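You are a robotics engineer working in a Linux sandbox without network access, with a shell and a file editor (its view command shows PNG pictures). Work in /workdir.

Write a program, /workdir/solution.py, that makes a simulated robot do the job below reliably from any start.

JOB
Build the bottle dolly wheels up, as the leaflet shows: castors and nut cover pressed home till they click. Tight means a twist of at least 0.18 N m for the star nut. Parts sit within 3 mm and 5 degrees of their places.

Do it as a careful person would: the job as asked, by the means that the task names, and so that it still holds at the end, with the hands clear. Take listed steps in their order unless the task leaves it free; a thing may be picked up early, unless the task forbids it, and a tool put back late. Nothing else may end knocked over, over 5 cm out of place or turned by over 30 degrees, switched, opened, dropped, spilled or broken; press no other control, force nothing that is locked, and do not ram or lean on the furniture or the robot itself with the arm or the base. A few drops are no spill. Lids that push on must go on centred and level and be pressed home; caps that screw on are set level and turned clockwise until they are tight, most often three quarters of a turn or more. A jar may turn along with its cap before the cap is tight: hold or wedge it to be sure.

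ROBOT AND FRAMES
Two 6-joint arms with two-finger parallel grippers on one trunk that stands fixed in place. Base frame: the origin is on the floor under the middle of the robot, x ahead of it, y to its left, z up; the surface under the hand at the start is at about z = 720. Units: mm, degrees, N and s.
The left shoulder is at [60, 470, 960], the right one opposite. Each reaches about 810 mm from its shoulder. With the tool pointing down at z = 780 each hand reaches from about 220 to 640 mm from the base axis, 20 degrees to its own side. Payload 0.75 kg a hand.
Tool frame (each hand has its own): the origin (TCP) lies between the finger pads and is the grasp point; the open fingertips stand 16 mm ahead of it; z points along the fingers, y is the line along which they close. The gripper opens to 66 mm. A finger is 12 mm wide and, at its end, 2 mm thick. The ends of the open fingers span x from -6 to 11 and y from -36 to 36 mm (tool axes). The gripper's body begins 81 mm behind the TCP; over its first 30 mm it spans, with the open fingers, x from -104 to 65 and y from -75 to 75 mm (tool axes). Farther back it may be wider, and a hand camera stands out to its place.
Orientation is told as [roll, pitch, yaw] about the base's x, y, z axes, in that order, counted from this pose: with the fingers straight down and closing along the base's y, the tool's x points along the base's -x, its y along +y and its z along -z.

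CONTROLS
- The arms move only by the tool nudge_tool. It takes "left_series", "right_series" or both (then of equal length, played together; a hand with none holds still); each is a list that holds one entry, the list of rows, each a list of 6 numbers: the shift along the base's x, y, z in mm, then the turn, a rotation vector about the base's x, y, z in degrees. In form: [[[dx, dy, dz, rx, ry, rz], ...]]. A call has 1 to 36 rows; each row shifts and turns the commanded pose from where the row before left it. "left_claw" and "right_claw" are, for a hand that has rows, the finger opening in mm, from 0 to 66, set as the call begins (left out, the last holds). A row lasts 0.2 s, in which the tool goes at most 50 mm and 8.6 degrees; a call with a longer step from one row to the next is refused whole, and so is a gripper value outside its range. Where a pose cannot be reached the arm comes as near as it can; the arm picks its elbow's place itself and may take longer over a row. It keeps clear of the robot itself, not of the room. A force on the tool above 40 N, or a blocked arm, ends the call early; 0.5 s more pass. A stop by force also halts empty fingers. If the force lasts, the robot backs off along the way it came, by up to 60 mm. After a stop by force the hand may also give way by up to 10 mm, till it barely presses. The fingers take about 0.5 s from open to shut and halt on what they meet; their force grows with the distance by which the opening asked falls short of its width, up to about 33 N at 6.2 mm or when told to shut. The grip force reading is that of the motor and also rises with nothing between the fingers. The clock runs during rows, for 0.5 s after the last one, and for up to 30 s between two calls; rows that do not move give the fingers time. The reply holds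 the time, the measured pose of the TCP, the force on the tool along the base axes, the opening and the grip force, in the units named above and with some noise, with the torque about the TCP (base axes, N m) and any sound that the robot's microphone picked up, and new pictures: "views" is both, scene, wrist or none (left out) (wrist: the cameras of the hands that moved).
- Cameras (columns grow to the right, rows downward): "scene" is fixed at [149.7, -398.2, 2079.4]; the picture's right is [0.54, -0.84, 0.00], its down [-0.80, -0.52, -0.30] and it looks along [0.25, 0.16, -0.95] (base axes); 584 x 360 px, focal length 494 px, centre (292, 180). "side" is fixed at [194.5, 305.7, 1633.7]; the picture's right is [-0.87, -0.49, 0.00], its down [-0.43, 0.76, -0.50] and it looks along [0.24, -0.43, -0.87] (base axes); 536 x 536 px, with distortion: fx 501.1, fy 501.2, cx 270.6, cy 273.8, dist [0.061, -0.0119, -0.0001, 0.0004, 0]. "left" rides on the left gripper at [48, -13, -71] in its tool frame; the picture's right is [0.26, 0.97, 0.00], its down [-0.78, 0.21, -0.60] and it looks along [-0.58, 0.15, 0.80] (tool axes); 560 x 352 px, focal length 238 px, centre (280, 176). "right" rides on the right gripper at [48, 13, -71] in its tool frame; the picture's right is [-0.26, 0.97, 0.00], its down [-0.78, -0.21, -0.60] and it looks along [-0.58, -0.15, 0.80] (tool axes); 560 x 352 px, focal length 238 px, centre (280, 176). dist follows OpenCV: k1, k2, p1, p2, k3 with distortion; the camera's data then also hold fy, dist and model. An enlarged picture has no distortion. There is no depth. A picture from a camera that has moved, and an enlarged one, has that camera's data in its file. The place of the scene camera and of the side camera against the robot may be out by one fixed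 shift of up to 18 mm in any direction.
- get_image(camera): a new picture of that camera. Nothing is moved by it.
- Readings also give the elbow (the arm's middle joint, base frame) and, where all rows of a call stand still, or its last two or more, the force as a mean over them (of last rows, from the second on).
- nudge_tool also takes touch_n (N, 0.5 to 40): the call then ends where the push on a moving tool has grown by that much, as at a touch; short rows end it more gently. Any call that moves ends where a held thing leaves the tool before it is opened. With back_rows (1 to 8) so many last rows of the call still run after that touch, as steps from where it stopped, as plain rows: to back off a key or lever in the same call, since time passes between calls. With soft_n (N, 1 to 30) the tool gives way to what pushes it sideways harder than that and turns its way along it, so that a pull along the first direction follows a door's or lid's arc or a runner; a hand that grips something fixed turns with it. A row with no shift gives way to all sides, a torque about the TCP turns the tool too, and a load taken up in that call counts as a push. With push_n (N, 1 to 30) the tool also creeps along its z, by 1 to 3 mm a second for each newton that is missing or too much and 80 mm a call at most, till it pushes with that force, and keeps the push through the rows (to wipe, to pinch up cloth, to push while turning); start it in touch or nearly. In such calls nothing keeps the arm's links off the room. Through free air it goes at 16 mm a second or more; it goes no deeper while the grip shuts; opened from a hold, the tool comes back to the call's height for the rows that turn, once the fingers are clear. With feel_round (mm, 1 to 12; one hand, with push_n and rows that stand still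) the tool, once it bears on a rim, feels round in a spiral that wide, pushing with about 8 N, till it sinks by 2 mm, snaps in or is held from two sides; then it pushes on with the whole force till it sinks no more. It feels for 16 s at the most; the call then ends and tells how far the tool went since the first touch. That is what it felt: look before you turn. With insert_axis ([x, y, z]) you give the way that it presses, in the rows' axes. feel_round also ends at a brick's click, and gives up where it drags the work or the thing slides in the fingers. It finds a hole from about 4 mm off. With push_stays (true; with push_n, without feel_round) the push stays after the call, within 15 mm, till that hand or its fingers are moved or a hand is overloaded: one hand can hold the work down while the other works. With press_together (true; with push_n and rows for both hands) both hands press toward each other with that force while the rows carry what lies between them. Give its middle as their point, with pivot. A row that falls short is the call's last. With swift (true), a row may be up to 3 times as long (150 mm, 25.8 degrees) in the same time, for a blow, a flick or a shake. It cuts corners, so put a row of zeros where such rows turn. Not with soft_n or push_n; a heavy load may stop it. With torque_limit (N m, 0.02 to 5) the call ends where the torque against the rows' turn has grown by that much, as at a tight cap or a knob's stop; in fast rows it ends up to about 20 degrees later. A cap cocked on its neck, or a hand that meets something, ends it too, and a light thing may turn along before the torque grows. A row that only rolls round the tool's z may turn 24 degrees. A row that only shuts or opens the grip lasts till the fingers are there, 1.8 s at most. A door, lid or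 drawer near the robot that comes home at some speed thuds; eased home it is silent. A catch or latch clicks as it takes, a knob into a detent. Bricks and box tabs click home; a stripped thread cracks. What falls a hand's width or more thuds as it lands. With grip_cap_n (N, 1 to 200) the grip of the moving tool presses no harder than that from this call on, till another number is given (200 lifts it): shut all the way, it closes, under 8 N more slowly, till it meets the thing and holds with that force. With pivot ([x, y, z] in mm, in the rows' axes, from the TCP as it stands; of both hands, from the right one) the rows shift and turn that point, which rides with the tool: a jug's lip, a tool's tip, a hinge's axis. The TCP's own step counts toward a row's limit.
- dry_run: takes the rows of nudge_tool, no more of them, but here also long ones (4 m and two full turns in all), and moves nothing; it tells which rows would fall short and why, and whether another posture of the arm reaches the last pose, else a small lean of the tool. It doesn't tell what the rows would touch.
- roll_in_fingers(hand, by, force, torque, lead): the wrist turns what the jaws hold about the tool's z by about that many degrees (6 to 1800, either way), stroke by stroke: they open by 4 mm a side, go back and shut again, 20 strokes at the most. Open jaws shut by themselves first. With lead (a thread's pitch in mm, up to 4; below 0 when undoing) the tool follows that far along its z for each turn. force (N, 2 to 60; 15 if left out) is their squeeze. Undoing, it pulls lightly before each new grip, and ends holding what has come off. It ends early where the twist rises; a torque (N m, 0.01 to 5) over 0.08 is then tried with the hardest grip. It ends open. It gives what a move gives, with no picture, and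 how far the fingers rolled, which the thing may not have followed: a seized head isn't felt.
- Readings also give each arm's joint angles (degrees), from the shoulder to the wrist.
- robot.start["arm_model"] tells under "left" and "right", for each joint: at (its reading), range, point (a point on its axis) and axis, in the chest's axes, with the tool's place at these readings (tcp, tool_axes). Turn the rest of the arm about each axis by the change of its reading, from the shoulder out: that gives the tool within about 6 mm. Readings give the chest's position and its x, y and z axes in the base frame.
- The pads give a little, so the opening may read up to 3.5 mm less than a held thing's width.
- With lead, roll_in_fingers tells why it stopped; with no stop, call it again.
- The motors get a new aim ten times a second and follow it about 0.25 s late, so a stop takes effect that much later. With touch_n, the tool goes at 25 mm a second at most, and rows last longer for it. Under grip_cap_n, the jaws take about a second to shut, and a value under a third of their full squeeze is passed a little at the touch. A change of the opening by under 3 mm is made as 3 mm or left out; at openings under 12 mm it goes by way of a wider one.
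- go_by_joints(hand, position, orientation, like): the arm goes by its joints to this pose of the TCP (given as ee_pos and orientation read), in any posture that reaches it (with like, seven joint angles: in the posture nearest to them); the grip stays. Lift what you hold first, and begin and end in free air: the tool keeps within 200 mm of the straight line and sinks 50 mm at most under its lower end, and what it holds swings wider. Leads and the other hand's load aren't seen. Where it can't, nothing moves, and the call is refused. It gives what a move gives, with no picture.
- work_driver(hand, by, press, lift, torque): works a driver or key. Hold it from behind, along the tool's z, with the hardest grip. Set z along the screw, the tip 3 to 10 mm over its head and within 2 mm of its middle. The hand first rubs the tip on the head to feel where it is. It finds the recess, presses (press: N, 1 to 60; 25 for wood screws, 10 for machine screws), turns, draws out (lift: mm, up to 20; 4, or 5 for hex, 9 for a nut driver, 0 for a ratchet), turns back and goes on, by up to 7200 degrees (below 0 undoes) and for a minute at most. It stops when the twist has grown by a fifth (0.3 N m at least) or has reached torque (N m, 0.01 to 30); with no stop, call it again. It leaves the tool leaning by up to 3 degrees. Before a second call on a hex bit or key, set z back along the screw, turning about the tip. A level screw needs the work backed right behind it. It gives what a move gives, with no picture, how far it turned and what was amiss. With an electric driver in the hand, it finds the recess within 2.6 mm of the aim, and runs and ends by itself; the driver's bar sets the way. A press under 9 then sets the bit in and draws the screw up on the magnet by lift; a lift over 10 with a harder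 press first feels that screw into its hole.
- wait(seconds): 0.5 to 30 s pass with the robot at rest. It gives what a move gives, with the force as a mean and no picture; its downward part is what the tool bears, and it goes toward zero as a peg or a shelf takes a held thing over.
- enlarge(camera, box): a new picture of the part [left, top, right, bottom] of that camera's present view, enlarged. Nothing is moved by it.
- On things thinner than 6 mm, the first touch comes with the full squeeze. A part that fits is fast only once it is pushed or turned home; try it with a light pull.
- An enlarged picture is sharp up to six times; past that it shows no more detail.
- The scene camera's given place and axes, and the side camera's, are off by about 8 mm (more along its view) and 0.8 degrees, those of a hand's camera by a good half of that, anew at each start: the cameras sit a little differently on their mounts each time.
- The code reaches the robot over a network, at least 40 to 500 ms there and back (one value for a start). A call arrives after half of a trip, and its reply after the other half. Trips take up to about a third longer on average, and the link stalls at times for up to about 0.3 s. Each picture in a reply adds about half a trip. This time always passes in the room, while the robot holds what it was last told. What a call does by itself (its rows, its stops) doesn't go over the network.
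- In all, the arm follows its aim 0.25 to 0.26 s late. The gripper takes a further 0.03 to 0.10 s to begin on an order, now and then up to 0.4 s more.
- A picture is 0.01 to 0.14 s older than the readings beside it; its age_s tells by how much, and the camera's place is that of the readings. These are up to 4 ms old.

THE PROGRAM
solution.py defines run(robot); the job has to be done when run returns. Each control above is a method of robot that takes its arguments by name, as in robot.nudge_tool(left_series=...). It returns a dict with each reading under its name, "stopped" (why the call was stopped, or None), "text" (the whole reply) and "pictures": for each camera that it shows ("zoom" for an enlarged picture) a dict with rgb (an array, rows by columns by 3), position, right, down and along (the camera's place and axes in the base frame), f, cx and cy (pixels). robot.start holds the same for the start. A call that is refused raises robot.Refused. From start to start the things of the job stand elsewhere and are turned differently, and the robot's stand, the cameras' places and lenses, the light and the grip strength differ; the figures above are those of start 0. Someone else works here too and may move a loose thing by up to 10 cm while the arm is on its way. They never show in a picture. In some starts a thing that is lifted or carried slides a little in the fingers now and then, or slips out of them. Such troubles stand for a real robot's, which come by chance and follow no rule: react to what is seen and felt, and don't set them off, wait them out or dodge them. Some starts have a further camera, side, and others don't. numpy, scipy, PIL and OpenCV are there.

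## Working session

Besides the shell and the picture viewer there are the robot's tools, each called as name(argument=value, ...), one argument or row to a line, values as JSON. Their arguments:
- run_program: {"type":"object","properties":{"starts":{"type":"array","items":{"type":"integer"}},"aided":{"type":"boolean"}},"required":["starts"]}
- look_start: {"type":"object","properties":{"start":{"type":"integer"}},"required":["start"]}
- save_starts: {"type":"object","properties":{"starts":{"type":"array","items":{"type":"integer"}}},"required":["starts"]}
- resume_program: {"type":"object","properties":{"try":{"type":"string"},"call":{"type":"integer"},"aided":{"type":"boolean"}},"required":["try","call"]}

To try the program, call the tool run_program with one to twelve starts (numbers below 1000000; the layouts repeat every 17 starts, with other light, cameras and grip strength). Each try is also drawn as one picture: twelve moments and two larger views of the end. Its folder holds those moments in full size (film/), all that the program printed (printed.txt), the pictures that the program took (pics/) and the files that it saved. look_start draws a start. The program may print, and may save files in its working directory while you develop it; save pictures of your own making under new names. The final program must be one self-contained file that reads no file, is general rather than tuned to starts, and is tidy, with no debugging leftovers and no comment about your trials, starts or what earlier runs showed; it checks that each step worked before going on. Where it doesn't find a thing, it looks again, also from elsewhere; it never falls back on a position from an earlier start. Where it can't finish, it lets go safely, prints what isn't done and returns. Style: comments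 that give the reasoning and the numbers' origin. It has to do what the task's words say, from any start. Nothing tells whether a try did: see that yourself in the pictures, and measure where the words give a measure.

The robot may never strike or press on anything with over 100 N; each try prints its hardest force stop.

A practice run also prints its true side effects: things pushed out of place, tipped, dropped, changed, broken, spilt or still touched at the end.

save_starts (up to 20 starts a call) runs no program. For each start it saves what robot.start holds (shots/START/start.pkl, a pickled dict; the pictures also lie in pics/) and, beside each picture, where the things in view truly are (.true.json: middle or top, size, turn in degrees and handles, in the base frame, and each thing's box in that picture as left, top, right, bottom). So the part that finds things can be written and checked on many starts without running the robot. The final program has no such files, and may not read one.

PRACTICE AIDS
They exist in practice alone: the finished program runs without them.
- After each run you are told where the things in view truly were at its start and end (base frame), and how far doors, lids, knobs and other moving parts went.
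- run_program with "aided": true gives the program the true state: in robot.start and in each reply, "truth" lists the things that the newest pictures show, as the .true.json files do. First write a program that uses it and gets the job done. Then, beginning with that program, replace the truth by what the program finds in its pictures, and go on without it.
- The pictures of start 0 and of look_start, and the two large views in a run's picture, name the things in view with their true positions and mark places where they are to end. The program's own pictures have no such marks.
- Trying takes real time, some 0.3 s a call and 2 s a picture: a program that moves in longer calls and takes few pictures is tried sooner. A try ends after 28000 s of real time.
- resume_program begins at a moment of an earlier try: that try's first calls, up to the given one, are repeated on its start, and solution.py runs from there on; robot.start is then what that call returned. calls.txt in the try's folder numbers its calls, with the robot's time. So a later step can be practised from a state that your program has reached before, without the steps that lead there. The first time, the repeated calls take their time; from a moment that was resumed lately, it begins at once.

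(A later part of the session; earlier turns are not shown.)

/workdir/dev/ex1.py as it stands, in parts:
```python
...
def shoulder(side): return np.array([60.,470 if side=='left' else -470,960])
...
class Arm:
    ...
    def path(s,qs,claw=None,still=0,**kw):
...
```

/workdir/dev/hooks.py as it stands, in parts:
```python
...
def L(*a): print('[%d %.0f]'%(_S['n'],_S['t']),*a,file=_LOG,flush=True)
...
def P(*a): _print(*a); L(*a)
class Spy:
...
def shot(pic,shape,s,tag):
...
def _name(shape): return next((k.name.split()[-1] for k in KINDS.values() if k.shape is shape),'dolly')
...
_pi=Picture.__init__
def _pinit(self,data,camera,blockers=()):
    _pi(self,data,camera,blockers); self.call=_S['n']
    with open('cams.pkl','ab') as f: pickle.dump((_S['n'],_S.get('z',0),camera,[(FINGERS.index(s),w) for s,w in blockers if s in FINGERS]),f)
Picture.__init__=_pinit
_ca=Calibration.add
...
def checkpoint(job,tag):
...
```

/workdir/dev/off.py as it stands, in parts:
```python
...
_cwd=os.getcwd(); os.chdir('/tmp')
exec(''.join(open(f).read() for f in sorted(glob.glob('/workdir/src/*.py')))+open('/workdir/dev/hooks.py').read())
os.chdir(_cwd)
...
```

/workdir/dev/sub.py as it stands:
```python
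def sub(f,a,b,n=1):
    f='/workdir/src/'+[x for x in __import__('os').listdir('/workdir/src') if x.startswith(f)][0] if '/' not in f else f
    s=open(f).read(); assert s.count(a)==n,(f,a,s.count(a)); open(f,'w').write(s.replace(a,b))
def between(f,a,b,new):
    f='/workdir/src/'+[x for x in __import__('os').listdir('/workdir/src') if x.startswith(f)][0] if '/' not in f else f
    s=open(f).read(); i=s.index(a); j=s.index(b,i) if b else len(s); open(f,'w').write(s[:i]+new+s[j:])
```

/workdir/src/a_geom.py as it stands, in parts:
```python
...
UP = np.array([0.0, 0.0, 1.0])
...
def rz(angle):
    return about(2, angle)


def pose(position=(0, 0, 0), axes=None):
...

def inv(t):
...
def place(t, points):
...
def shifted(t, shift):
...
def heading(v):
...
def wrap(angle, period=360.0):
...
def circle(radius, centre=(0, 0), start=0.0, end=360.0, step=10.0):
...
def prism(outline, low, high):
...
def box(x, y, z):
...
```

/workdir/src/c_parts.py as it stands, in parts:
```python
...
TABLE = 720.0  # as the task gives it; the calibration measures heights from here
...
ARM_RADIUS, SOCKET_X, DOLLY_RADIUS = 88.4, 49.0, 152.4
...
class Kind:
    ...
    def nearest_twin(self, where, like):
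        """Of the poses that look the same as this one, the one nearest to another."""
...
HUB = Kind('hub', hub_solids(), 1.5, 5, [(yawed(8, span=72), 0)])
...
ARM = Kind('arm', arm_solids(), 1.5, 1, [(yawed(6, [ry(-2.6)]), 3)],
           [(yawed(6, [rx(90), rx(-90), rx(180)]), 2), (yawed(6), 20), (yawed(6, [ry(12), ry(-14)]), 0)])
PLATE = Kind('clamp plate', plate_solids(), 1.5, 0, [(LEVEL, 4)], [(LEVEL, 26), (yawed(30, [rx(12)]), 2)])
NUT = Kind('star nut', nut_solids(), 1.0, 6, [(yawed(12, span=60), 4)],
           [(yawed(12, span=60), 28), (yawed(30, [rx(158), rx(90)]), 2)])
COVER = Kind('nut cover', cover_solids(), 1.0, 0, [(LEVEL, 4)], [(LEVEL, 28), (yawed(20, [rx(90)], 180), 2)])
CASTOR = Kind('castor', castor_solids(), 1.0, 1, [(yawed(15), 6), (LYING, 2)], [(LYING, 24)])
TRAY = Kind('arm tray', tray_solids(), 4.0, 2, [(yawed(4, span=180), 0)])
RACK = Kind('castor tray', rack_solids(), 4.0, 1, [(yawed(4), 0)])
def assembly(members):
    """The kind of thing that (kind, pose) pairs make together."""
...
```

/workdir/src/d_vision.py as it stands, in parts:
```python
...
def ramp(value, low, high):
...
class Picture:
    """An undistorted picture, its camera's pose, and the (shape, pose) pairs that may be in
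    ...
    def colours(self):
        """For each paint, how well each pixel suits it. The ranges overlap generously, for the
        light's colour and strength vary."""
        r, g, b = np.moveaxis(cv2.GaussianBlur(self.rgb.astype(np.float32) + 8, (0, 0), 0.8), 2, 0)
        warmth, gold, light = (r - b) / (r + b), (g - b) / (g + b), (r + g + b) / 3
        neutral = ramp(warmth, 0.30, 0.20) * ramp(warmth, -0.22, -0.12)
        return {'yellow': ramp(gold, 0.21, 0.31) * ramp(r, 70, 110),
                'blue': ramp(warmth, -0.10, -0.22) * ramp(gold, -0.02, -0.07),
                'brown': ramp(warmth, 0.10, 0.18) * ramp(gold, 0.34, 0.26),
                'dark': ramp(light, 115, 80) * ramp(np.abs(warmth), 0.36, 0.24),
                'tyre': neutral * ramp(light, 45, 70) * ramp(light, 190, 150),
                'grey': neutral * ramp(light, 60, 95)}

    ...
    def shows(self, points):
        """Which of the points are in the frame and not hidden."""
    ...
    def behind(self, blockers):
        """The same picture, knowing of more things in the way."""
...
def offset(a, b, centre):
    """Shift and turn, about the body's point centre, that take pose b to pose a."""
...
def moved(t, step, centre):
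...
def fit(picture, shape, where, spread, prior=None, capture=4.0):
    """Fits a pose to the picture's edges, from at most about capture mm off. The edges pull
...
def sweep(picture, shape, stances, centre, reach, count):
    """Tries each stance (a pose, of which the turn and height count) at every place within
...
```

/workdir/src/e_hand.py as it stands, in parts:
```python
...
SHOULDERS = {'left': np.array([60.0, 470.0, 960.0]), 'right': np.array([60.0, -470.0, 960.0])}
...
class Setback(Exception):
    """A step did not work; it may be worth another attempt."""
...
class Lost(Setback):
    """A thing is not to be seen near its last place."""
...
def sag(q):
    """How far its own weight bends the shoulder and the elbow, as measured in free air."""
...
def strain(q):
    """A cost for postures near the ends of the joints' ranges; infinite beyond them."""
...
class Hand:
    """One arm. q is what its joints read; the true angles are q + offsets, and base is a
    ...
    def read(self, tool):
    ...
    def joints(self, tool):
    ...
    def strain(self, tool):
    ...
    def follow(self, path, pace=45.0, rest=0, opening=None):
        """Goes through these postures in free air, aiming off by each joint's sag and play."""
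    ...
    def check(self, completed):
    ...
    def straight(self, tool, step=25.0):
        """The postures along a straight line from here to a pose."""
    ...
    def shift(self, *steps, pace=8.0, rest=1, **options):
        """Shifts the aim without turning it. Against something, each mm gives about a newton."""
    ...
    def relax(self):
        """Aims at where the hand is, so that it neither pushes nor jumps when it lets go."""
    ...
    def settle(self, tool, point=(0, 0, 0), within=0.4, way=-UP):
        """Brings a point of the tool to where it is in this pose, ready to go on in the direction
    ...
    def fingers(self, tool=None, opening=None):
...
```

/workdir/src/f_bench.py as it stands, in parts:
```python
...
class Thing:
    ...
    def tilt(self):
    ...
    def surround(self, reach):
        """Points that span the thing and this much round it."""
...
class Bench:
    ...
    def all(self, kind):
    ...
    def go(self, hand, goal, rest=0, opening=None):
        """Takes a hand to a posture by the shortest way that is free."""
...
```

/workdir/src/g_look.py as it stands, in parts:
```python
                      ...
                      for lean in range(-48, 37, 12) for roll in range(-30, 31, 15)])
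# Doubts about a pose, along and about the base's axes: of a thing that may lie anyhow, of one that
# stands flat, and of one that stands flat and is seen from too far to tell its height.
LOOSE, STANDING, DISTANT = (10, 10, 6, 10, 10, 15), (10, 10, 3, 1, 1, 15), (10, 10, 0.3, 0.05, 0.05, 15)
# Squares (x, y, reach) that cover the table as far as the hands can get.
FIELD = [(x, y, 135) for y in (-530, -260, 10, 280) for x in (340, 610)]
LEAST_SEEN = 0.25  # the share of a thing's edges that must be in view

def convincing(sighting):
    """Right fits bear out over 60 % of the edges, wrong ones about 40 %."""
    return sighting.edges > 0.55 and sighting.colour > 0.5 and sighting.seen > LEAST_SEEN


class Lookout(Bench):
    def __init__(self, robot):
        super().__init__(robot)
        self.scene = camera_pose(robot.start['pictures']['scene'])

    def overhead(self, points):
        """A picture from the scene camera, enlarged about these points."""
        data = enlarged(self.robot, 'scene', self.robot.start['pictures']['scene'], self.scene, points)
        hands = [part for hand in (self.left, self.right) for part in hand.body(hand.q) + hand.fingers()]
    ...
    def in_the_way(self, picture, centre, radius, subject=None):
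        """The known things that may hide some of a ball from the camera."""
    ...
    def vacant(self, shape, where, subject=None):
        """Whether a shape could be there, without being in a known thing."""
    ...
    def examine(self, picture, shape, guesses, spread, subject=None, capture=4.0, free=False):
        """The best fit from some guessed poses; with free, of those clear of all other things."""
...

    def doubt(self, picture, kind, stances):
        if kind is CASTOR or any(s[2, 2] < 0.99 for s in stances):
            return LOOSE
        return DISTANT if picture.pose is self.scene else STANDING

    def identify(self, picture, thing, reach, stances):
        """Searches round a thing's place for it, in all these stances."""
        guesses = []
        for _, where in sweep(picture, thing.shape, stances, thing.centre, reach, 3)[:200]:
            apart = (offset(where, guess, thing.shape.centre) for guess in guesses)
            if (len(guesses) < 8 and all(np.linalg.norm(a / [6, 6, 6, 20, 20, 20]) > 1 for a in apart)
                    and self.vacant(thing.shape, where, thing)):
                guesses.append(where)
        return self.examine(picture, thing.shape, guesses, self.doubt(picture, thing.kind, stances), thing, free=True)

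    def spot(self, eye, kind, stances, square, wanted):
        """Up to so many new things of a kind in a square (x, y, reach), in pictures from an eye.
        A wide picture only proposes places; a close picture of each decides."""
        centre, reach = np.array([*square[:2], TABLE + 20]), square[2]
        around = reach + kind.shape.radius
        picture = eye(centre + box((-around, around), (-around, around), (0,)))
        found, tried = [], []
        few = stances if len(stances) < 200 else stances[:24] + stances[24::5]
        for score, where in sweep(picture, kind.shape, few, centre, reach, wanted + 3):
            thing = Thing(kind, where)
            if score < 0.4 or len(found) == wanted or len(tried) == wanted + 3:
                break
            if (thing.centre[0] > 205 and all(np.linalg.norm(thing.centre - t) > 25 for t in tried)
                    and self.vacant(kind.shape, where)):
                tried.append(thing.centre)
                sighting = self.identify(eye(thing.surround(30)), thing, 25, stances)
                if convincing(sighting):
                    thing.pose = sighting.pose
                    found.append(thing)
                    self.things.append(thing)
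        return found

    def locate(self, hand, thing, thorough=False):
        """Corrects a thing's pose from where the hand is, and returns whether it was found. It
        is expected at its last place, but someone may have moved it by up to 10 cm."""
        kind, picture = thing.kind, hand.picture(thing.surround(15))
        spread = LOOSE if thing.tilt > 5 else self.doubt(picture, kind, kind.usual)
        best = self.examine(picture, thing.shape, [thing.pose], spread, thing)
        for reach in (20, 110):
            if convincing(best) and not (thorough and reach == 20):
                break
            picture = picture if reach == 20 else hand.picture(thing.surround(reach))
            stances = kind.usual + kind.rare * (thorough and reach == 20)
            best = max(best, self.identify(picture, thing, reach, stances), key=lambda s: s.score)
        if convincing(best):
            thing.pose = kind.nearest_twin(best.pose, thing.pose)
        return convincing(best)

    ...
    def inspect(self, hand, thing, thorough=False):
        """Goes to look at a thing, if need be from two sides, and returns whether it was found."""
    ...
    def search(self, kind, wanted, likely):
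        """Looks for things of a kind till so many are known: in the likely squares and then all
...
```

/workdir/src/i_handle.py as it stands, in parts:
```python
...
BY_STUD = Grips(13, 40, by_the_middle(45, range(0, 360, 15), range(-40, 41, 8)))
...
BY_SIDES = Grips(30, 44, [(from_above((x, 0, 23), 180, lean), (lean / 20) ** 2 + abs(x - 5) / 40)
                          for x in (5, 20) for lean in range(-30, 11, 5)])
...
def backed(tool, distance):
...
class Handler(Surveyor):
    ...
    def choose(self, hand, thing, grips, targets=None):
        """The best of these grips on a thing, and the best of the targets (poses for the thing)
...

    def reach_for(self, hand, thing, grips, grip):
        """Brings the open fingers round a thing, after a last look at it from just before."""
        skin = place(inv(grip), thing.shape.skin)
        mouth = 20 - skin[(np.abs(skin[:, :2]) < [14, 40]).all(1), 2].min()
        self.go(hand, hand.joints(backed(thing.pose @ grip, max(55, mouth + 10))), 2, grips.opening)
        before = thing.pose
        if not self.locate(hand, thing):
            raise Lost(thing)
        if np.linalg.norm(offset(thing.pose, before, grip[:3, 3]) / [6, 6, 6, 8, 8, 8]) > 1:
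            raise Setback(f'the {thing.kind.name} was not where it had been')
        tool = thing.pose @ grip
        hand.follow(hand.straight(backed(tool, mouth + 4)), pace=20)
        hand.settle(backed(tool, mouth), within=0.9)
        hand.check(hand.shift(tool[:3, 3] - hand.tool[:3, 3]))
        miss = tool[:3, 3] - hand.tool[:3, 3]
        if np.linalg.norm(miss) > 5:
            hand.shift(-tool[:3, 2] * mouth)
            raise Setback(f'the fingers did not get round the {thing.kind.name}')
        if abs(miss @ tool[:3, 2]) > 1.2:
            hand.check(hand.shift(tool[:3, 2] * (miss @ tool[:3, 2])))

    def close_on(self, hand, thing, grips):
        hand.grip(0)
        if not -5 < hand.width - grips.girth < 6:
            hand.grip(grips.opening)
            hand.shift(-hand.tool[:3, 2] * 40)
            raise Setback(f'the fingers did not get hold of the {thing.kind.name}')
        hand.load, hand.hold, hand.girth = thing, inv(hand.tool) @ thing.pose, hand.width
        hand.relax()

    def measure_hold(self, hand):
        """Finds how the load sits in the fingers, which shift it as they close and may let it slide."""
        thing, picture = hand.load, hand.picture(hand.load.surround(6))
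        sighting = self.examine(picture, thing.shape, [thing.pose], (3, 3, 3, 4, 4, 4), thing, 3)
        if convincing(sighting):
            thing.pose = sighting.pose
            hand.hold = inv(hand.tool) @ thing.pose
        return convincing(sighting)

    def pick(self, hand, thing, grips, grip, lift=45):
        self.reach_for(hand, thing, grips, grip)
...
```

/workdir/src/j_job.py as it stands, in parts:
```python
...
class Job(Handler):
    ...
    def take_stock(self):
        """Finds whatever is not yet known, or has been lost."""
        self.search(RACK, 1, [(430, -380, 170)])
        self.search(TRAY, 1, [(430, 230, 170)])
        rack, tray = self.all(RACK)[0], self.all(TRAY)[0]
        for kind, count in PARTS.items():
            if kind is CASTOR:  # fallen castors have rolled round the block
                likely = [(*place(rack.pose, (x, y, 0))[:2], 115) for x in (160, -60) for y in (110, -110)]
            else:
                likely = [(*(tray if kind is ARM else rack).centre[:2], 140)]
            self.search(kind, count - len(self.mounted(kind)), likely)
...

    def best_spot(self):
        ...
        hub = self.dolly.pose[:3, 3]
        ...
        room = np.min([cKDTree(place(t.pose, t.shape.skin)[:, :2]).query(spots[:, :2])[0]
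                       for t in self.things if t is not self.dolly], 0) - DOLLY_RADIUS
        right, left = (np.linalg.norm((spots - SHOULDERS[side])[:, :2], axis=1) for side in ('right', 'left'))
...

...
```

```bash
cd /workdir; for s in 0 1 2 4 5 6; do echo == $s; grep -h " cal " runs/016_start$s/dev.log | sed 's/ sd .*misfit/ misfit/' | cut -c1-200; done; grep -v nudge runs/016_start0/dev.log | cut -c1-130 | sed -n 12,80p
```

```text
== 0
[24 58] cal [  -0.66    0.45   -0.1    -6.18   -1.28   -0.79    0.38   -2.15   -7.31   -0.19   -0.24   -0.22  547.51 -136.69  718.75   52.28] misfit 1.11
== 1
[22 51] cal [  0.06   0.1   -0.01   0.22  -0.87  -2.92   2.53  -1.37   2.43  -0.13  -0.04  -0.2  402.43 -39.31 718.17  43.95] misfit 0.64
== 2
[23 47] cal [ -0.     0.76  -0.88  -3.46   1.5   -4.3    0.56  -7.67   1.69   0.1    0.28  -0.02 419.56 -44.14 719.46  52.43] misfit 1.16
== 4
[22 48] cal [ -0.59   0.41   0.12  -0.9   -1.28  -2.76  -1.    -0.07  -2.29  -0.4    0.31   0.1  430.73 -22.51 717.12  16.79] misfit 1.34
== 5
[22 54] cal [  0.12   0.4   -0.36   0.94   0.49  -0.93   2.22   3.21   7.86   0.09   0.33   0.18 459.34 -34.72 717.37  38.55] misfit 0.78
== 6
[23 47] cal [  0.01   0.34   0.4    0.05   0.19  -3.49   3.12   0.42  -1.92   0.16   0.5    0.16 388.47 -64.55 715.55  25.84] misfit 0.98
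[27 62] fit#11 hub e0.73 c0.98 s1.00 [ 530.8 -115.1  745.7] yaw 54.1 tilt 0.0 px/mm 1.8
[27 62] CHECKPOINT calibrate 27
[29 62] fit#12 tray e0.64 c0.68 s1.00 [ 510.9 -407.2  732.2] yaw -0.7 tilt 0.0 px/mm 0.8
[31 62] fit#13 tray e0.71 c0.56 s1.00 [530.7 212.8 725.5] yaw 172.6 tilt 0.0 px/mm 0.9
[33 62] fit#14 arm e0.76 c0.71 s0.88 [643.8 199.  735. ] yaw -97.0 tilt 2.6 px/mm 2.0
[34 62] fit#15 arm e0.74 c0.97 s0.88 [530.9 212.6 735. ] yaw -97.0 tilt 2.6 px/mm 2.0
[35 62] fit#16 arm e0.77 c0.96 s0.88 [474.5 219.4 735. ] yaw -97.0 tilt 2.6 px/mm 2.0
[36 62] fit#17 arm e0.72 c0.97 s0.88 [587.5 207.6 735.1] yaw -97.0 tilt 2.6 px/mm 2.0
[37 62] fit#18 arm e0.76 c0.99 s0.88 [418.4 228.4 735. ] yaw -97.0 tilt 2.6 px/mm 2.0
[39 62] fit#19 plate e0.84 c0.98 s0.80 [ 435.5 -366.7  731.6] yaw -0.7 tilt 0.0 px/mm 1.9
[41 62] fit#20 nut e0.72 c0.74 s0.90 [ 399.5 -467.3  734.6] yaw -0.5 tilt 0.0 px/mm 2.2
[43 62] fit#21 cover e0.87 c0.95 s0.72 [ 469.5 -467.8  729.3] yaw 1.0 tilt 0.0 px/mm 2.2
[45 62] fit#22 castor e0.81 c0.80 s1.00 [ 554.7 -345.1  768.1] yaw 0.0 tilt 2.3 px/mm 2.2
[46 62] fit#23 castor e0.77 c0.74 s1.00 [ 696.9 -336.9  751.4] yaw -131.0 tilt 89.9 px/mm 2.1
[47 62] fit#24 castor e0.41 c0.43 s0.46 [ 566.9 -319.9  742.6] yaw 141.0 tilt 96.4 px/mm 2.1
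[48 62] fit#25 castor e0.38 c0.60 s0.81 [ 653.6 -342.9  748.5] yaw -172.2 tilt 93.5 px/mm 2.1
[49 62] fit#26 castor e0.41 c0.58 s0.92 [ 654.7 -316.7  746.8] yaw 153.6 tilt 81.3 px/mm 2.1
[51 62] fit#27 castor e0.79 c0.77 s1.00 [ 553.  -470.4  771. ] yaw -0.6 tilt 2.7 px/mm 2.2
[52 62] fit#28 castor e0.85 c0.78 s1.00 [ 640.3 -474.8  767.7] yaw 154.7 tilt 3.5 px/mm 2.2
[53 62] fit#29 castor e0.44 c0.38 s1.00 [ 699.7 -574.   763.8] yaw 177.5 tilt 2.9 px/mm 2.2
[54 62] fit#30 castor e0.46 c0.42 s1.00 [ 688.3 -571.3  764.1] yaw 174.2 tilt 6.3 px/mm 2.2
[55 62] fit#31 castor e0.43 c0.44 s0.51 [ 647.3 -497.9  743.3] yaw -49.4 tilt 81.4 px/mm 2.1
[56 62] fit#32 castor e0.35 c0.26 s0.63 [ 559.7 -498.   744.1] yaw 59.3 tilt 83.2 px/mm 2.2
[58 62] fit#33 castor e0.50 c0.34 s0.71 [ 563.2 -317.   748.4] yaw -109.7 tilt 91.5 px/mm 2.1
[59 62] fit#34 castor e0.41 c0.44 s0.72 [ 571.6 -317.2  744.7] yaw 50.3 tilt 99.5 px/mm 2.1
[60 62] fit#35 castor e0.36 c0.63 s1.00 [ 529.8 -162.3  764.1] yaw -97.1 tilt 10.4 px/mm 2.1
[61 62] fit#36 castor e0.37 c0.47 s1.00 [ 445.  -308.4  762.7] yaw 158.9 tilt 10.3 px/mm 2.2
[63 62] fit#37 castor e0.37 c0.25 s0.54 [ 560.6 -497.9  744.7] yaw 15.0 tilt 82.4 px/mm 2.2
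[64 62] fit#38 castor e0.55 c0.69 s1.00 [ 392.  -496.7  758.9] yaw 179.1 tilt 6.6 px/mm 2.3
[65 62] fit#39 castor e0.40 c0.87 s1.00 [ 394.2 -466.4  764.4] yaw -107.7 tilt 3.8 px/mm 2.3
[66 62] fit#40 castor e0.84 c0.38 s1.00 [ 524.5 -562.   745.9] yaw -107.1 tilt 90.0 px/mm 2.2
[69 100] fit#41 castor e0.32 c0.68 s0.92 [ 544.8 -320.2  757.4] yaw -168.7 tilt 106.1 px/mm 2.7
[70 100] fit#42 castor e0.37 c0.79 s0.97 [ 565.9 -315.1  765.1] yaw 0.4 tilt 5.7 px/mm 3.2
[71 100] fit#43 castor e0.32 c0.74 s1.00 [ 588.5 -292.7  764.4] yaw -0.9 tilt 3.5 px/mm 2.8
[72 100] fit#44 castor e0.40 c0.68 s0.85 [ 561.9 -319.1  760.2] yaw 1.9 tilt 50.6 px/mm 2.9
[75 108] fit#45 castor e0.50 c0.87 s1.00 [ 525.  -551.5  732.4] yaw 108.0 tilt 87.3 px/mm 2.4
[76 108] fit#46 castor e0.17 c0.00 s0.30 [ 623.3 -456.5  742.9] yaw 117.9 tilt 110.6 px/mm 2.7
[77 108] fit#47 castor e0.53 c0.61 s0.80 [ 548.7 -498.2  775.6] yaw -170.2 tilt 61.6 px/mm 2.4
[78 108] fit#48 castor e0.47 c0.41 s1.00 [ 701.6 -566.7  775.6] yaw -5.9 tilt 6.9 px/mm 3.4
[81 117] fit#49 castor e0.27 c0.63 s1.00 [ 434.5 -298.4  766.1] yaw 3.5 tilt 2.3 px/mm 3.2
[82 117] fit#50 castor e0.46 c0.68 s0.63 [ 568.  -317.1  751.1] yaw 1.6 tilt 62.7 px/mm 2.8
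[83 117] fit#51 castor e0.40 c0.58 s1.00 [ 399.  -310.4  758.7] yaw 0.5 tilt 3.5 px/mm 2.8
[84 117] fit#52 castor e0.43 c0.46 s0.81 [ 541.4 -317.1  746.1] yaw -2.9 tilt 41.6 px/mm 3.1
[87 125] fit#53 castor e0.00 c0.00 s0.00 [ 8.5  0.  36. ] yaw 0.0 tilt 0.0 px/mm 1.1
[88 125] fit#54 castor e0.82 c0.51 s1.00 [ 525.3 -556.8  734.2] yaw -107.1 tilt 89.4 px/mm 2.5
[88 125] CHECKPOINT take_stock 88
[89 125] thing hub [ 536.55 -121.21  745.5 ] tilt 0 err [ 8.55 -9.21  0.5 ]
[89 125] thing arm [643.76 199.03 735.  ] tilt 3 err [12.76 -5.97 -1.  ]
[89 125] thing arm [530.92 212.63 735.  ] tilt 3 err [10.92 -5.37 -1.  ]
[89 125] thing arm [474.53 219.36 734.98] tilt 3 err [10.53 -5.64 -1.02]
[89 125] thing arm [587.54 207.58 735.07] tilt 3 err [12.54 -4.42 -0.93]
[89 125] thing arm [418.45 228.37 735.03] tilt 3 err [10.45 -2.63 -0.97]
[89 125] thing clamp plate [ 435.46 -366.72  731.62] tilt 0 err [  5.46 -11.72   0.62]
[89 125] thing star nut [ 399.52 -467.32  734.56] tilt 0 err [  4.52 -12.32   0.56]
[89 125] thing nut cover [ 469.49 -467.84  729.26] tilt 0 err [  4.49 -12.84   0.26]
[89 125] thing castor [ 549.37 -345.08  761.44] tilt 2 err [  6.37 -12.08   6.44]
[89 125] thing castor [ 695.67 -328.45  751.41] tilt 90 err [  2.67 -14.45  17.41]
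[89 125] thing castor [ 547.69 -470.39  764.25] tilt 3 err [  4.69 -13.39   9.25]
[89 125] thing castor [ 644.91 -477.15  760.85] tilt 4 err [  4.91 -14.15   5.85]
[89 125] thing castor [ 533.18 -553.31  734.24] tilt 89 err [ 3.18 -8.31  0.24]
[89 125] t 124.6 224s off [('hub', [537.0, -121.0, 746.0]), ('arm', [644.0, 199.0, 735.0]), ('arm', [531.0, 213.0, 735.0]), ('arm'
```

```bash
cd /workdir; for s in 0 1 2 4 5 6; do echo == $s; grep -h "fit#.* castor" runs/016_start$s/dev.log | awk '{e=substr($5,2);c=substr($6,2); if(e>0.5) printf "%s:%s/%s/%s ", $3,e,c,$7}'; echo; grep -h "thing castor" runs/016_start$s/dev.log | cut -d' ' -f3- | tr -s ' '; done; python3 - <<'E'
import cv2,numpy as np,glob
F=[glob.glob('runs/016_start0/fits/%03d*'%n)[0] for n in (38,40,45,54)]+sorted(glob.glob('runs/016_start4/fits/*castor*'))[:8]
ims=[cv2.resize(cv2.imread(f),(420,264)) for f in F]
while len(ims)%4: ims.append(ims[0]*0)
cv2.imwrite('view/a.png',np.vstack([np.hstack(ims[i:i+4]) for i in range(0,len(ims),4)]))
E
```

```text
== 0
fit#22:0.81/0.80/s1.00 fit#23:0.77/0.74/s1.00 fit#27:0.79/0.77/s1.00 fit#28:0.85/0.78/s1.00 fit#33:0.50/0.34/s0.71 fit#38:0.55/0.69/s1.00 fit#40:0.84/0.38/s1.00 fit#45:0.50/0.87/s1.00 fit#47:0.53/0.61/s0.80 fit#54:0.82/0.51/s1.00 
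thing castor [ 549.37 -345.08 761.44] tilt 2 err [ 6.37 -12.08 6.44]
thing castor [ 695.67 -328.45 751.41] tilt 90 err [ 2.67 -14.45 17.41]
thing castor [ 547.69 -470.39 764.25] tilt 3 err [ 4.69 -13.39 9.25]
thing castor [ 644.91 -477.15 760.85] tilt 4 err [ 4.91 -14.15 5.85]
thing castor [ 533.18 -553.31 734.24] tilt 89 err [ 3.18 -8.31 0.24]
== 1
fit#22:0.74/0.82/s1.00 fit#23:0.81/0.91/s1.00 fit#30:0.82/0.92/s0.99 fit#31:0.52/0.73/s1.00 fit#33:0.82/0.90/s0.98 fit#34:0.51/0.75/s1.00 fit#36:0.77/0.83/s1.00 
thing castor [ 528.71 -253. 745.89] tilt 91 err [4.71 0. 9.89]
thing castor [ 393.93 -371.19 767.49] tilt 1 err [ 1.93 -2.19 12.49]
thing castor [ 466.97 -398.55 766.94] tilt 1 err [ 2.97 -3.55 11.94]
thing castor [ 398.05 -434.78 766.61] tilt 1 err [ 2.05 -3.78 11.61]
thing castor [ 343.62 -324.07 751.53] tilt 91 err [ 0.62 -0.07 13.53]
== 2
fit#22:0.79/0.83/s1.00 fit#23:0.84/0.91/s0.96 fit#24:0.87/0.91/s0.97 fit#25:0.82/0.80/s1.00 fit#26:0.58/0.01/s1.00 fit#28:0.50/0.68/s0.99 fit#30:0.85/0.86/s0.95 
thing castor [ 498.49 -236.19 739.4 ] tilt 94 err [ 3.49 -11.19 2.4 ]
thing castor [ 465.28 -325.36 757.49] tilt 1 err [ 2.28 -11.36 2.49]
thing castor [ 394.39 -356.47 756.16] tilt 1 err [ 1.39 -11.47 1.16]
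thing castor [ 390.38 -222.19 739.63] tilt 88 err [ 2.38 -8.19 5.63]
thing castor [ 464.55 -387.87 757.24] tilt 1 err [ 1.55 -11.87 2.24]
== 4
fit#22:0.79/0.94/s0.94 fit#23:0.52/0.75/s0.91 fit#24:0.80/0.89/s0.98 fit#25:0.60/0.72/s0.99 fit#27:0.54/0.77/s0.91 fit#28:0.55/0.78/s0.93 fit#29:0.85/0.90/s0.88 
thing castor [ 537.36 -225.3 735.06] tilt 94 err [-0.64 2.7 -6.94]
thing castor [ 524.65 -312.55 747.68] tilt 11 err [-0.35 2.45 -5.32]
thing castor [ 563.19 -351.15 740.29] tilt 93 err [0.19 8.85 4.29]
thing castor [ 531.7 -283.89 759.03] tilt 89 err [ 6.7 31.11 6.03]
thing castor [ 427.74 -345.24 746.8 ] tilt 2 err [ 1.74 1.76 -8.2 ]
== 5
fit#22:0.85/0.80/s0.96 fit#23:0.78/0.66/s1.00 fit#27:0.52/0.53/s0.77 fit#29:0.84/0.77/s0.99 fit#30:0.83/0.79/s0.97 fit#32:0.52/0.59/s1.00 fit#35:0.85/0.77/s0.97 
thing castor [ 506.91 -288.76 759.07] tilt 2 err [ 2.91 -2.76 4.07]
thing castor [ 585.79 -279.87 742.69] tilt 88 err [1.79 0.13 8.69]
thing castor [ 525.63 -353.38 756.07] tilt 6 err [ 2.63 -2.38 1.07]
thing castor [ 424.31 -373.13 754.1 ] tilt 1 err [ 3.31 -4.13 -0.9 ]
thing castor [ 441.68 -248.71 756.4 ] tilt 1 err [ 2.68 -2.71 1.4 ]
== 6
fit#22:0.66/0.84/s0.97 fit#23:0.64/0.82/s0.99 fit#25:0.53/0.61/s0.95 fit#26:0.78/0.91/s0.99 fit#27:0.82/0.82/s0.99 fit#28:0.53/0.34/s1.00 fit#32:0.82/0.80/s0.98 
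thing castor [ 386.62 -293.36 752.41] tilt 10 err [ 1.62 -3.36 -2.59]
thing castor [ 518.64 -273.33 733.15] tilt 73 err [-0.36 -3.33 -7.85]
thing castor [ 519.07 -377.17 734.7 ] tilt 84 err [-1.93 -1.17 -3.3 ]
thing castor [ 453.53 -384.46 751.3 ] tilt 1 err [-1.47 -1.46 -3.7 ]
thing castor [ 383.31 -353.62 749.51] tilt 1 err [-1.69 -1.62 -5.49]
```

View /workdir/view/a.png

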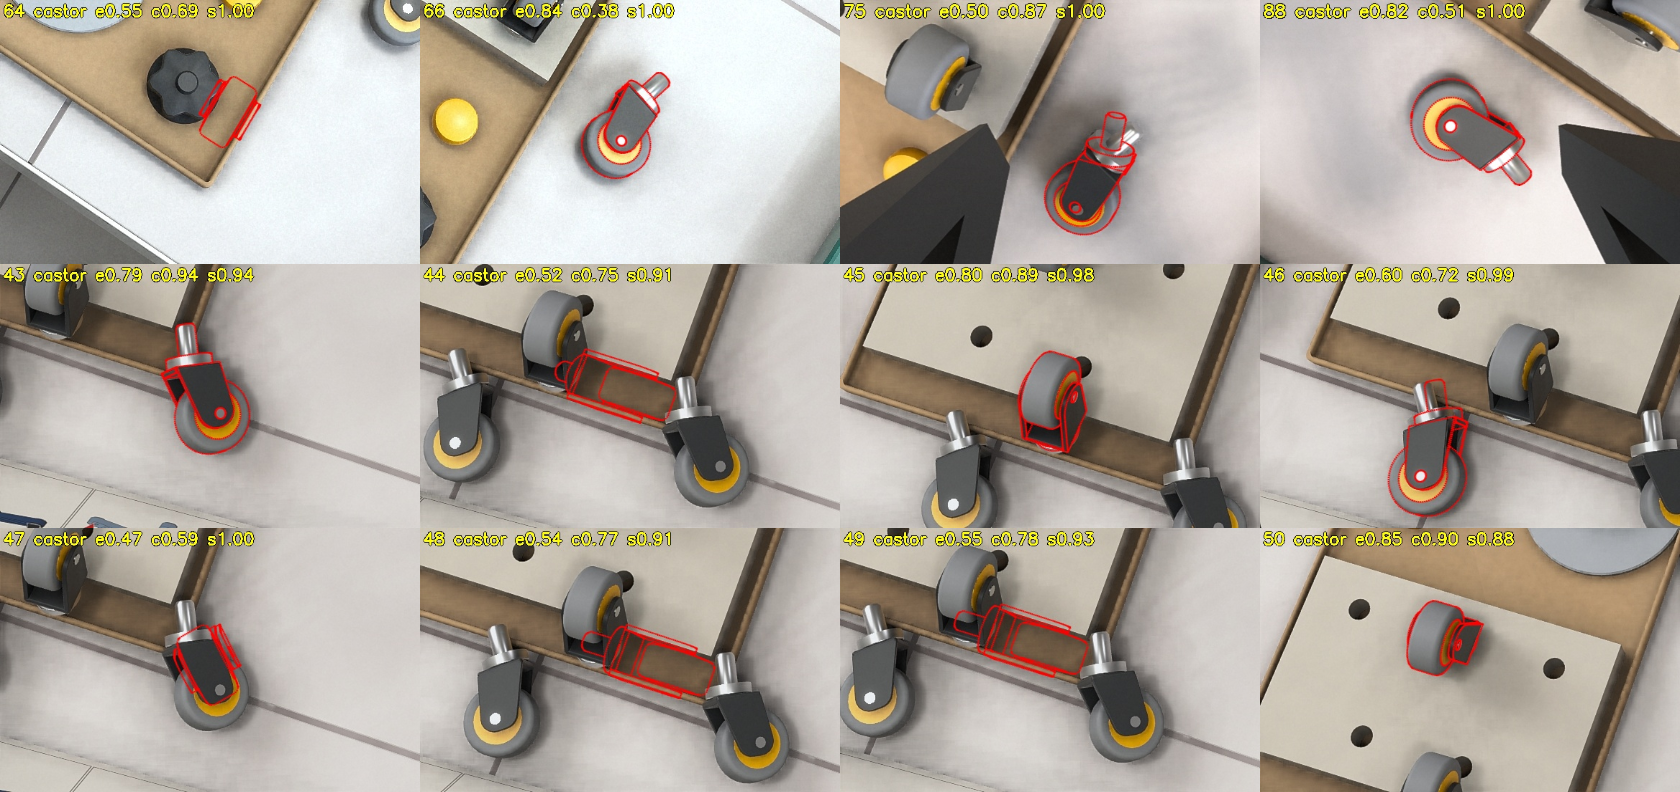

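```bash
cd /workdir; python3 - <<'E'
import sys; sys.path.insert(0,'dev')
from sub import *
sub('d_vis',"{'yellow': ramp(gold, 0.21, 0.31) * ramp(r, 70, 110),","{'yellow': ramp(gold + 0.12 * ramp(r, 225, 255), 0.21, 0.31) * ramp(r, 70, 110),  # glare pales it")
between('g_look','def convincing(','class Lookout','''def convincing(sighting):
    """Right fits bear out some 75 % of the edges, wrong ones 55 % at the most."""
    return sighting.edges + sighting.colour / 4 > 0.78 and sighting.colour > 0.3 and sighting.seen > LEAST_SEEN


''')
between('g_look','# Doubts about a pose','# Squares','''# Doubts about a pose, along and about the base's axes: of a thing that may lie anyhow, and of one
# that stands flat.
LOOSE, STANDING = np.array([10, 10, 6, 10, 10, 15.0]), np.array([10, 10, 3, 1, 1, 15.0])
''')
between('g_look','    def doubt(self','    def spot(self','''    def doubt(self, picture, kind, stances):
        """The scene camera is too far off to tell a thing's height, or a slight tilt."""
        loose = kind is CASTOR or any(s[2, 2] < 0.99 for s in stances)
        distant = [1, 1, 0.1, 1, 1, 1] if loose else [1, 1, 0.1, 0.05, 0.05, 1]
        return (LOOSE if loose else STANDING) * (distant if picture.pose is self.scene else 1)

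    def identify(self, picture, thing, reach, stances):
        """Searches round a thing's place for it, in all these stances."""
        shape, spread, guesses = thing.shape, self.doubt(picture, thing.kind, stances), []
        for _, where in sweep(picture, shape, stances, thing.centre, reach, 3)[:200]:
            apart = (offset(where, guess, shape.centre) for guess in guesses)
            if (len(guesses) < 8 and all(np.linalg.norm(a / [6, 6, 6, 20, 20, 20]) > 1 for a in apart)
                    and self.vacant(shape, where, thing)):
                guesses.append(where)
        best = self.examine(picture, shape, guesses, spread, thing, free=True)
        for _ in range(3 * (spread[3] > 1)):  # a fair fit may lie beside a good one
            if 0.48 < best.edges < 0.74:
                guesses = [moved(best.pose, np.r_[0, 0, 0, turn], shape.centre)
                           for turn in np.vstack([np.eye(3), -np.eye(3)]) * 14]
                best = max(best, self.examine(picture, shape, guesses, spread, thing, free=True),
                           key=lambda s: s.score)
        return best

''')
sub('g_look',"spread = LOOSE if thing.tilt > 5 else self.doubt(picture, kind, kind.usual)","spread = LOOSE if thing.tilt > 5 or kind is CASTOR else STANDING")

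between('i_handle','    def reach_for(self',None,'''    def reach_for(self, hand, thing, grips, grip):
        """Brings the open fingers round a thing, after a last look at it from just before."""
        skin = place(inv(grip), thing.shape.skin)
        mouth = 20 - skin[(np.abs(skin[:, :2]) < [14, 40]).all(1), 2].min()
        self.go(hand, hand.joints(backed(thing.pose @ grip, max(55, mouth + 10))), 2, grips.opening)
        before = thing.pose
        if not self.locate(hand, thing):
            raise Lost(thing)
        if np.linalg.norm(offset(thing.pose, before, grip[:3, 3]) / [8, 8, 8, 8, 8, 8]) > 1:
            raise Setback(f'the {thing.kind.name} was not where it had been')
        tool = thing.pose @ grip
        hand.settle(backed(tool, mouth), within=0.8, way=tool[:3, 2])
        hand.check(hand.shift(tool[:3, 3] - hand.tool[:3, 3]))
        miss = tool[:3, 3] - hand.tool[:3, 3]
        if np.linalg.norm(miss) > 6:
            hand.shift(-tool[:3, 2] * mouth)
            raise Setback(f'the fingers did not get round the {thing.kind.name}')
        if miss @ tool[:3, 2] > 1:
            hand.check(hand.shift(tool[:3, 2] * (miss @ tool[:3, 2])))

    def close_on(self, hand, thing, grips, grip):
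        """The pads draw the part into their middle and square it to them."""
        hold = inv(hand.tool) @ thing.pose
        hand.grip(0)
        if not -5 < hand.width - grips.girth < 6:
            hand.grip(grips.opening)
            hand.shift(-hand.tool[:3, 2] * 40)
            raise Setback(f'the fingers did not get hold of the {thing.kind.name}')
        hold = moved(hold, offset(inv(grip), hold, grip[:3, 3]) * [0, 1, 0, 1, 0, 1], grip[:3, 3])
        hand.load, hand.hold, hand.girth = thing, hold, hand.width

    def measure_hold(self, hand):
        """Finds how the load sits in the fingers, which shift it as they close and may let it slide."""
        thing, picture = hand.load, hand.picture(hand.load.surround(6))
        steps = [np.zeros(6)]
        for wider in (False, True):
            if wider:
                steps = np.vstack([np.eye(6), -np.eye(6)])[[0, 2, 4, 6, 8, 10]] * [7, 7, 7, 12, 12, 12]
            guesses = [hand.tool @ moved(hand.hold, step, place(inv(hand.hold), (0, 0, 0))) for step in steps]
            sighting = self.examine(picture, thing.shape, guesses, (3, 3, 3, 4, 4, 4), thing, 4)
            if convincing(sighting):
                thing.pose = sighting.pose
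                hand.hold = inv(hand.tool) @ thing.pose
                return True
        return False

    def pick(self, hand, thing, grips, grip, lift=45):
        self.reach_for(hand, thing, grips, grip)
        self.close_on(hand, thing, grips, grip)
        hand.follow(hand.straight(shifted(hand.tool, lift * UP), 8), pace=10, rest=1)
        self.measure_hold(hand)

    def let_go(self, hand, back=45):
        hand.relax()
        opening, hand.load = hand.girth + 16, None
        hand.grip(opening)
        hand.follow(hand.straight(backed(hand.tool, back), 10), pace=15, rest=1)

    def put_down(self, hand, target):
        """Sets the load on the table or a tray."""
        self.go(hand, hand.joints(shifted(target, 30 * UP) @ inv(hand.hold)))
        hand.settle(shifted(target, 5 * UP) @ inv(hand.hold), within=1.5)
        hand.check(hand.shift(UP * (target[2, 3] - hand.load.pose[2, 3] - 3), pace=3))
        thing = hand.load
        self.let_go(hand)
        thing.pose = pose([*thing.pose[:2, 3], target[2, 3]], target[:3, :3])
''')
E
cat > src/j_dolly.py <<'E'


# ---------------------------------------------------------------------------------------------
# The dolly as far as it is built: where it stands, and bringing parts to their seats on it.
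# ---------------------------------------------------------------------------------------------

class Seat:
    """A place for a part: its pose on the member that bears it, the point of the part that has to
    find the way in, and how high above the seat the part first touches."""

    def __init__(self, kind, bearer, at, point, mouth):
        self.kind, self.bearer, self.at, self.point, self.mouth = kind, bearer, at, np.array(point), mouth


class Builder(Handler):
    def __init__(self, robot):
        super().__init__(robot)
        self.hub = Thing(HUB, pose())
        self.members = [self.hub]  # with poses in the dolly's frame
        self.filled = []

    @property
    def dolly(self):
        return next(thing for thing in self.things if thing.kind.name in ('hub', 'dolly'))

    def mounted(self, kind):
        return [member for member in self.members if member.kind is kind]

    def target(self, seat):
        return self.dolly.pose @ seat.bearer.pose @ seat.at

    def rebuild(self):
        dolly = self.dolly
        dolly.kind = assembly([(member.kind, member.pose) for member in self.members])
        dolly.shape = dolly.kind.shape

    def sight_member(self, picture, member, spread):
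        """Fits one member by itself; the arms have some play in their slots."""
        dolly = self.dolly
        where = dolly.pose @ member.pose
        others = [(m.shape, dolly.pose @ m.pose) for m in self.members if m is not member]
        view = picture.behind(others + self.in_the_way(picture, where[:3, 3], member.shape.radius, dolly))
        return fit(view, member.shape, where, spread, capture=3)

    def best_spot(self):
        """Where to build: the right hand must reach the middle upright, to press and turn there;
        the dolly must be free to turn; and the nearer to the left hand the better."""
        hub = self.dolly.pose[:3, 3]
        spots = box(np.arange(250, 620, 5), np.arange(-220, 150, 5), (TABLE,))
        # The table's edge is not seen, but it is no farther off than the trays' near corners.
        edge = min(place(t.pose, t.shape.hull)[:, 0].min() for t in self.all(TRAY) + self.all(RACK))
        room = np.min([cKDTree(place(t.pose, t.shape.skin)[:, :2]).query(spots[:, :2])[0]
                       for t in self.things if t is not self.dolly], 0) - DOLLY_RADIUS
        right, left = (np.linalg.norm((spots - SHOULDERS[side])[:, :2], axis=1) for side in ('right', 'left'))
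        front = max(edge - 10, 235) + ARM_RADIUS + SOCKET_X
        shortfalls = [30 - room, right - 555, front - spots[:, 0], spots[:, 0] - max(hub[0], front) - 10]
        return spots[np.argmin(left + sum(np.maximum(s, 0) ** 2 for s in shortfalls) / 4)]

    def slide(self, hand, goal):
        """With the fingers on the dolly, slides and turns it on the table. They bear down a little,
        so as not to lift an arm off its peg."""
        dolly = self.dolly
        start, grip = dolly.pose, inv(dolly.pose) @ hand.tool
        change = offset(goal, start, np.zeros(3)) * [1, 1, 0, 0, 0, 1]
        count = int(max(np.linalg.norm(change[:3]) / 10, abs(change[5]) / 5)) + 1
        hand.follow([hand.joints(shifted(moved(start, change * k / count, np.zeros(3)), -2 * UP) @ grip)
                     for k in range(1, count + 1)], pace=12, rest=1)
        dolly.pose = moved(start, offset(hand.tool @ inv(grip), start, np.zeros(3)) * [1, 1, 0, 0, 0, 1], np.zeros(3))

    def vantages(self, hand, seat, tool):
        """Postures near a tool pose from which the camera sees the seat past the load."""
        entry = place(self.target(seat), seat.point + seat.mouth * UP)
        marks = entry + np.vstack([prism(circle(r, step=30), 0, 0) for r in (8, 22)])
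        options = []
        for radius, angle in [(0, 0), *itertools.product((30, 55, 85), range(0, 360, 30))]:
            there = shifted(tool, rz(angle) @ [radius, 0, 0])
            if np.isfinite(hand.strain(there)):
                view = Picture(hand.lens, there @ hand.mount, hand.fingers(there) + [(hand.load.shape, there @ hand.hold)])
                options.append((radius / 300 - view.shows(marks).mean() + 0.2 * hand.strain(there), hand.joints(there)))
        return (q for _, q in sorted(options, key=lambda option: option[0]) if self.room(hand, q) > 8)

    def take_aim(self, hand, seat, target):
        """Looks at the seat and at the load from close by. Returns the seat's pose, with the turn
        of target where the part may be turned anyhow."""
        over = shifted(target, (seat.mouth + 30) * UP) @ inv(hand.hold)
        for q in itertools.islice(self.vantages(hand, seat, over), 0, 9, 4):
            self.go(hand, q, 2)
            if self.measure_hold(hand) and self.locate(hand, self.dolly):
                bearer = self.dolly.pose @ seat.bearer.pose
                picture = hand.picture(Thing(seat.bearer.kind, bearer).surround(8))
                sighting = self.sight_member(picture, seat.bearer, (2, 2, 1, 0.5, 0.5, 2))
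                if convincing(sighting):
                    seat.bearer.pose = inv(self.dolly.pose) @ sighting.pose
                    return seat.kind.nearest_twin(self.target(seat), target)
        raise Setback(f'the {seat.kind.name} and its seat were not both seen')

    def enter(self, hand, seat, target):
        """Lowers the load into the mouth of its seat, and returns whether it went in."""
        def height():
            return place(hand.load.pose, seat.point)[2] - place(target, seat.point)[2] - seat.mouth

        def over(clearance):
            return shifted(target, (seat.mouth + clearance) * UP) @ inv(hand.hold)

        self.go(hand, hand.joints(over(22)))
        hand.settle(over(3), place(hand.hold, seat.point))
        hand.check(hand.shift(-UP * (height() + 7), pace=2))
        for radius in (2.5, 4):
            if height() < -3:
                break
            ring = np.c_[circle(radius, step=45), np.zeros(9)]
            hand.check(hand.shift(*np.diff([np.zeros(3), *ring, np.zeros(3)], axis=0)))
        if height() < -3:
            return True
        hand.follow(hand.straight(over(20), 8), pace=10)
        return False

    def insert(self, hand, seat, target):
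        """Puts the load on its seat, as far as it goes without force."""
        for _ in range(3):
            target = self.take_aim(hand, seat, target)
            if self.enter(hand, seat, target):
                hand.check(hand.shift(UP * (target[2, 3] - hand.load.pose[2, 3] - 2), pace=4))
                return target
        raise Setback(f'the {seat.kind.name} would not go onto its seat')

    def attach(self, thing, seat):
        self.things.remove(thing)
        self.members.append(Thing(thing.kind, inv(self.dolly.pose) @ thing.pose))
        self.filled.append(seat)
        self.rebuild()
E
git rm -q --cached src/j_job.py 2>/dev/null; rm src/j_job.py
cat > src/k_job.py <<'E'


# ---------------------------------------------------------------------------------------------
# The job, in the leaflet's order.
# ---------------------------------------------------------------------------------------------

PARTS = {ARM: 5, PLATE: 1, NUT: 1, COVER: 1, CASTOR: 5}


class Job(Builder):
    def __init__(self, robot):
        super().__init__(robot)
        # An arm enters between the hub's wedges, whose tops are 21.4 above the slot's floor.
        self.slots = [Seat(ARM, self.hub, pose(axes=rz(72 * k)) @ pose([ARM_RADIUS, 0, 0]), (-46.2, 0, 5.2), 21.4)
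                      for k in range(5)]
        self.vacated = []  # places in the tray that arms have left

    def take_stock(self):
        """Finds whatever is not yet known, or has been lost."""
        self.search(RACK, 1, [(430, -380, 170)])
        self.search(TRAY, 1, [(430, 230, 170)])
        rack, tray = self.all(RACK)[0], self.all(TRAY)[0]
        for kind, count in PARTS.items():
            if kind is CASTOR:  # fallen castors have rolled round the block
                likely = [(*place(rack.pose, (x, y, 0))[:2], 115) for x in (160, -60) for y in (110, -110)]
            else:
                likely = [(*(tray if kind is ARM else rack).centre[:2], 140)]
            self.search(kind, count - len(self.mounted(kind)), likely)
        # The leaflet stands behind the castor tray and whatever lies beyond it.
        far = max(place(inv(rack.pose) @ t.pose, t.shape.hull)[:, 0].max() for t in [rack] + self.all(CASTOR))
        self.wall, self.floor = rack.pose @ pose([far + 12, 60, 0]), TABLE

    def site_hub(self):
        hand, hub, spot = self.right, self.dolly, self.best_spot()
        if np.linalg.norm(spot - hub.pose[:3, 3]) < 12:
            return
        targets = [pose(spot, rz(turn) @ hub.pose[:3, :3]) for turn in range(-60, 61, 15)]
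        _, grip, target = self.choose(hand, hub, BY_STUD, targets)
        self.pick(hand, hub, BY_STUD, grip, 30)
        self.put_down(hand, target)
        if not self.inspect(hand, hub):
            raise Lost(hub)

    def bearing(self, hand, seat):
        """How far round the dolly a seat is from facing a hand's shoulder."""
        centre = self.dolly.pose[:3, 3]
        return wrap(heading(self.target(seat)[:3, 3] - centre) - heading(SHOULDERS[hand.side] - centre))

    def lay_arm(self):
        hand = self.left
        free = sorted((s for s in self.slots if s not in self.filled), key=lambda s: abs(self.bearing(hand, s)))
        seat = free[0]
        if not hand.load:
            choices = [(self.choose(hand, arm, BY_SIDES, [self.target(seat)]), arm) for arm in self.all(ARM)]
            arm = min(choices, key=lambda c: c[0][0] if c[0] else np.inf)[1]
            if not self.inspect(hand, arm):
                raise Lost(arm)
            _, grip, _ = self.choose(hand, arm, BY_SIDES, [self.target(seat)])
            self.vacated.append(arm.pose)
            self.pick(hand, arm, BY_SIDES, grip)
        arm = hand.load
        self.insert(hand, seat, self.target(seat))
        if free[1:]:
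            side = np.sign(self.bearing(hand, free[1]))
            self.slide(hand, pose(self.best_spot(), rz(36 * side - self.bearing(hand, free[1])) @ self.dolly.pose[:3, :3]))
        self.let_go(hand)
        self.locate(hand, self.dolly)
        arm.pose = self.target(seat)
        self.locate(hand, arm)
        self.attach(arm, seat)
E
sed -i 's/for t in self.things if t is not self.dolly\], 0) - DOLLY_RADIUS/for t in self.things if t not in (self.dolly, self.left.load, self.right.load)], 0) - DOLLY_RADIUS/' src/j_dolly.py
cat >> dev/hooks.py <<'E'
_sm=Builder.sight_member
def _smem(self,picture,member,*a,**k):
    s=_sm(self,picture,member,*a,**k); shot(picture,member.shape,s,'m_'+_name(member.shape)); return s
Builder.sight_member=_smem
def trace(cls,*names):
    for n in names:
        def w(f,n=n):
            def g(self,*a,**k):
                L('>',n,*[x.side if isinstance(x,Hand) else x.kind.name for x in a if isinstance(x,(Hand,Thing,Seat))]); r=f(self,*a,**k)
                if isinstance(r,(bool,np.bool_)): L('<',n,r)
                return r
            return g
        setattr(cls,n,w(getattr(cls,n)))
trace(Builder,'pick','enter','take_aim','slide','let_go','put_down')
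_st=Hand.settle
def _settle(self,tool,point=(0,0,0),*a,**k):
    _st(self,tool,point,*a,**k); L('settled miss',offset(tool,self.tool,np.array(point,float)))
Hand.settle=_settle
_sh=Hand.shift
def _shift(self,*a,**k):
    t=self.tool; r=_sh(self,*a,**k); L('shifted',offset(self.tool,t,np.zeros(3)),'e',self.aim+sag(self.q)-self.q); return r
Hand.shift=_shift
E
python3 - <<'E'
import re
s=open('/workdir/dev/hooks.py').read()
s=s.replace("""    _pi(self,data,camera,blockers); self.call=_S['n']
""","""    _pi(self,data,camera,blockers); self.call=_S['n']
    if data['rgb'].shape==(352,560,3) and data['f']<260 and 'age_s' in data and data.get('_lens'): return
""")
open('/workdir/dev/hooks.py','w').write(s)
E
cat > dev/m3.py <<'E'

def tr(b,f,*a):
    t0=time.time()
    for _ in range(2):
        try: f(*a); break
        except Setback as e: P('setback',e)
    P(f.__name__,_S['n'],_S['t'],'%.0fs'%(time.time()-t0)); checkpoint(b,f.__name__)
def run(robot):
    robot=Spy(robot); b=Job(robot)
    tr(b,b.calibrate,b.right); tr(b,b.take_stock); tr(b,b.site_hub); tr(b,b.calibrate,b.left)
    for k in range(5): tr(b,b.lay_arm)
E
grep -n "Picture(hand.lens" src/*.py
```

```text
src/j_dolly.py:78:                view = Picture(hand.lens, there @ hand.mount, hand.fingers(there) + [(hand.load.shape, there @ hand.hold)])
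```

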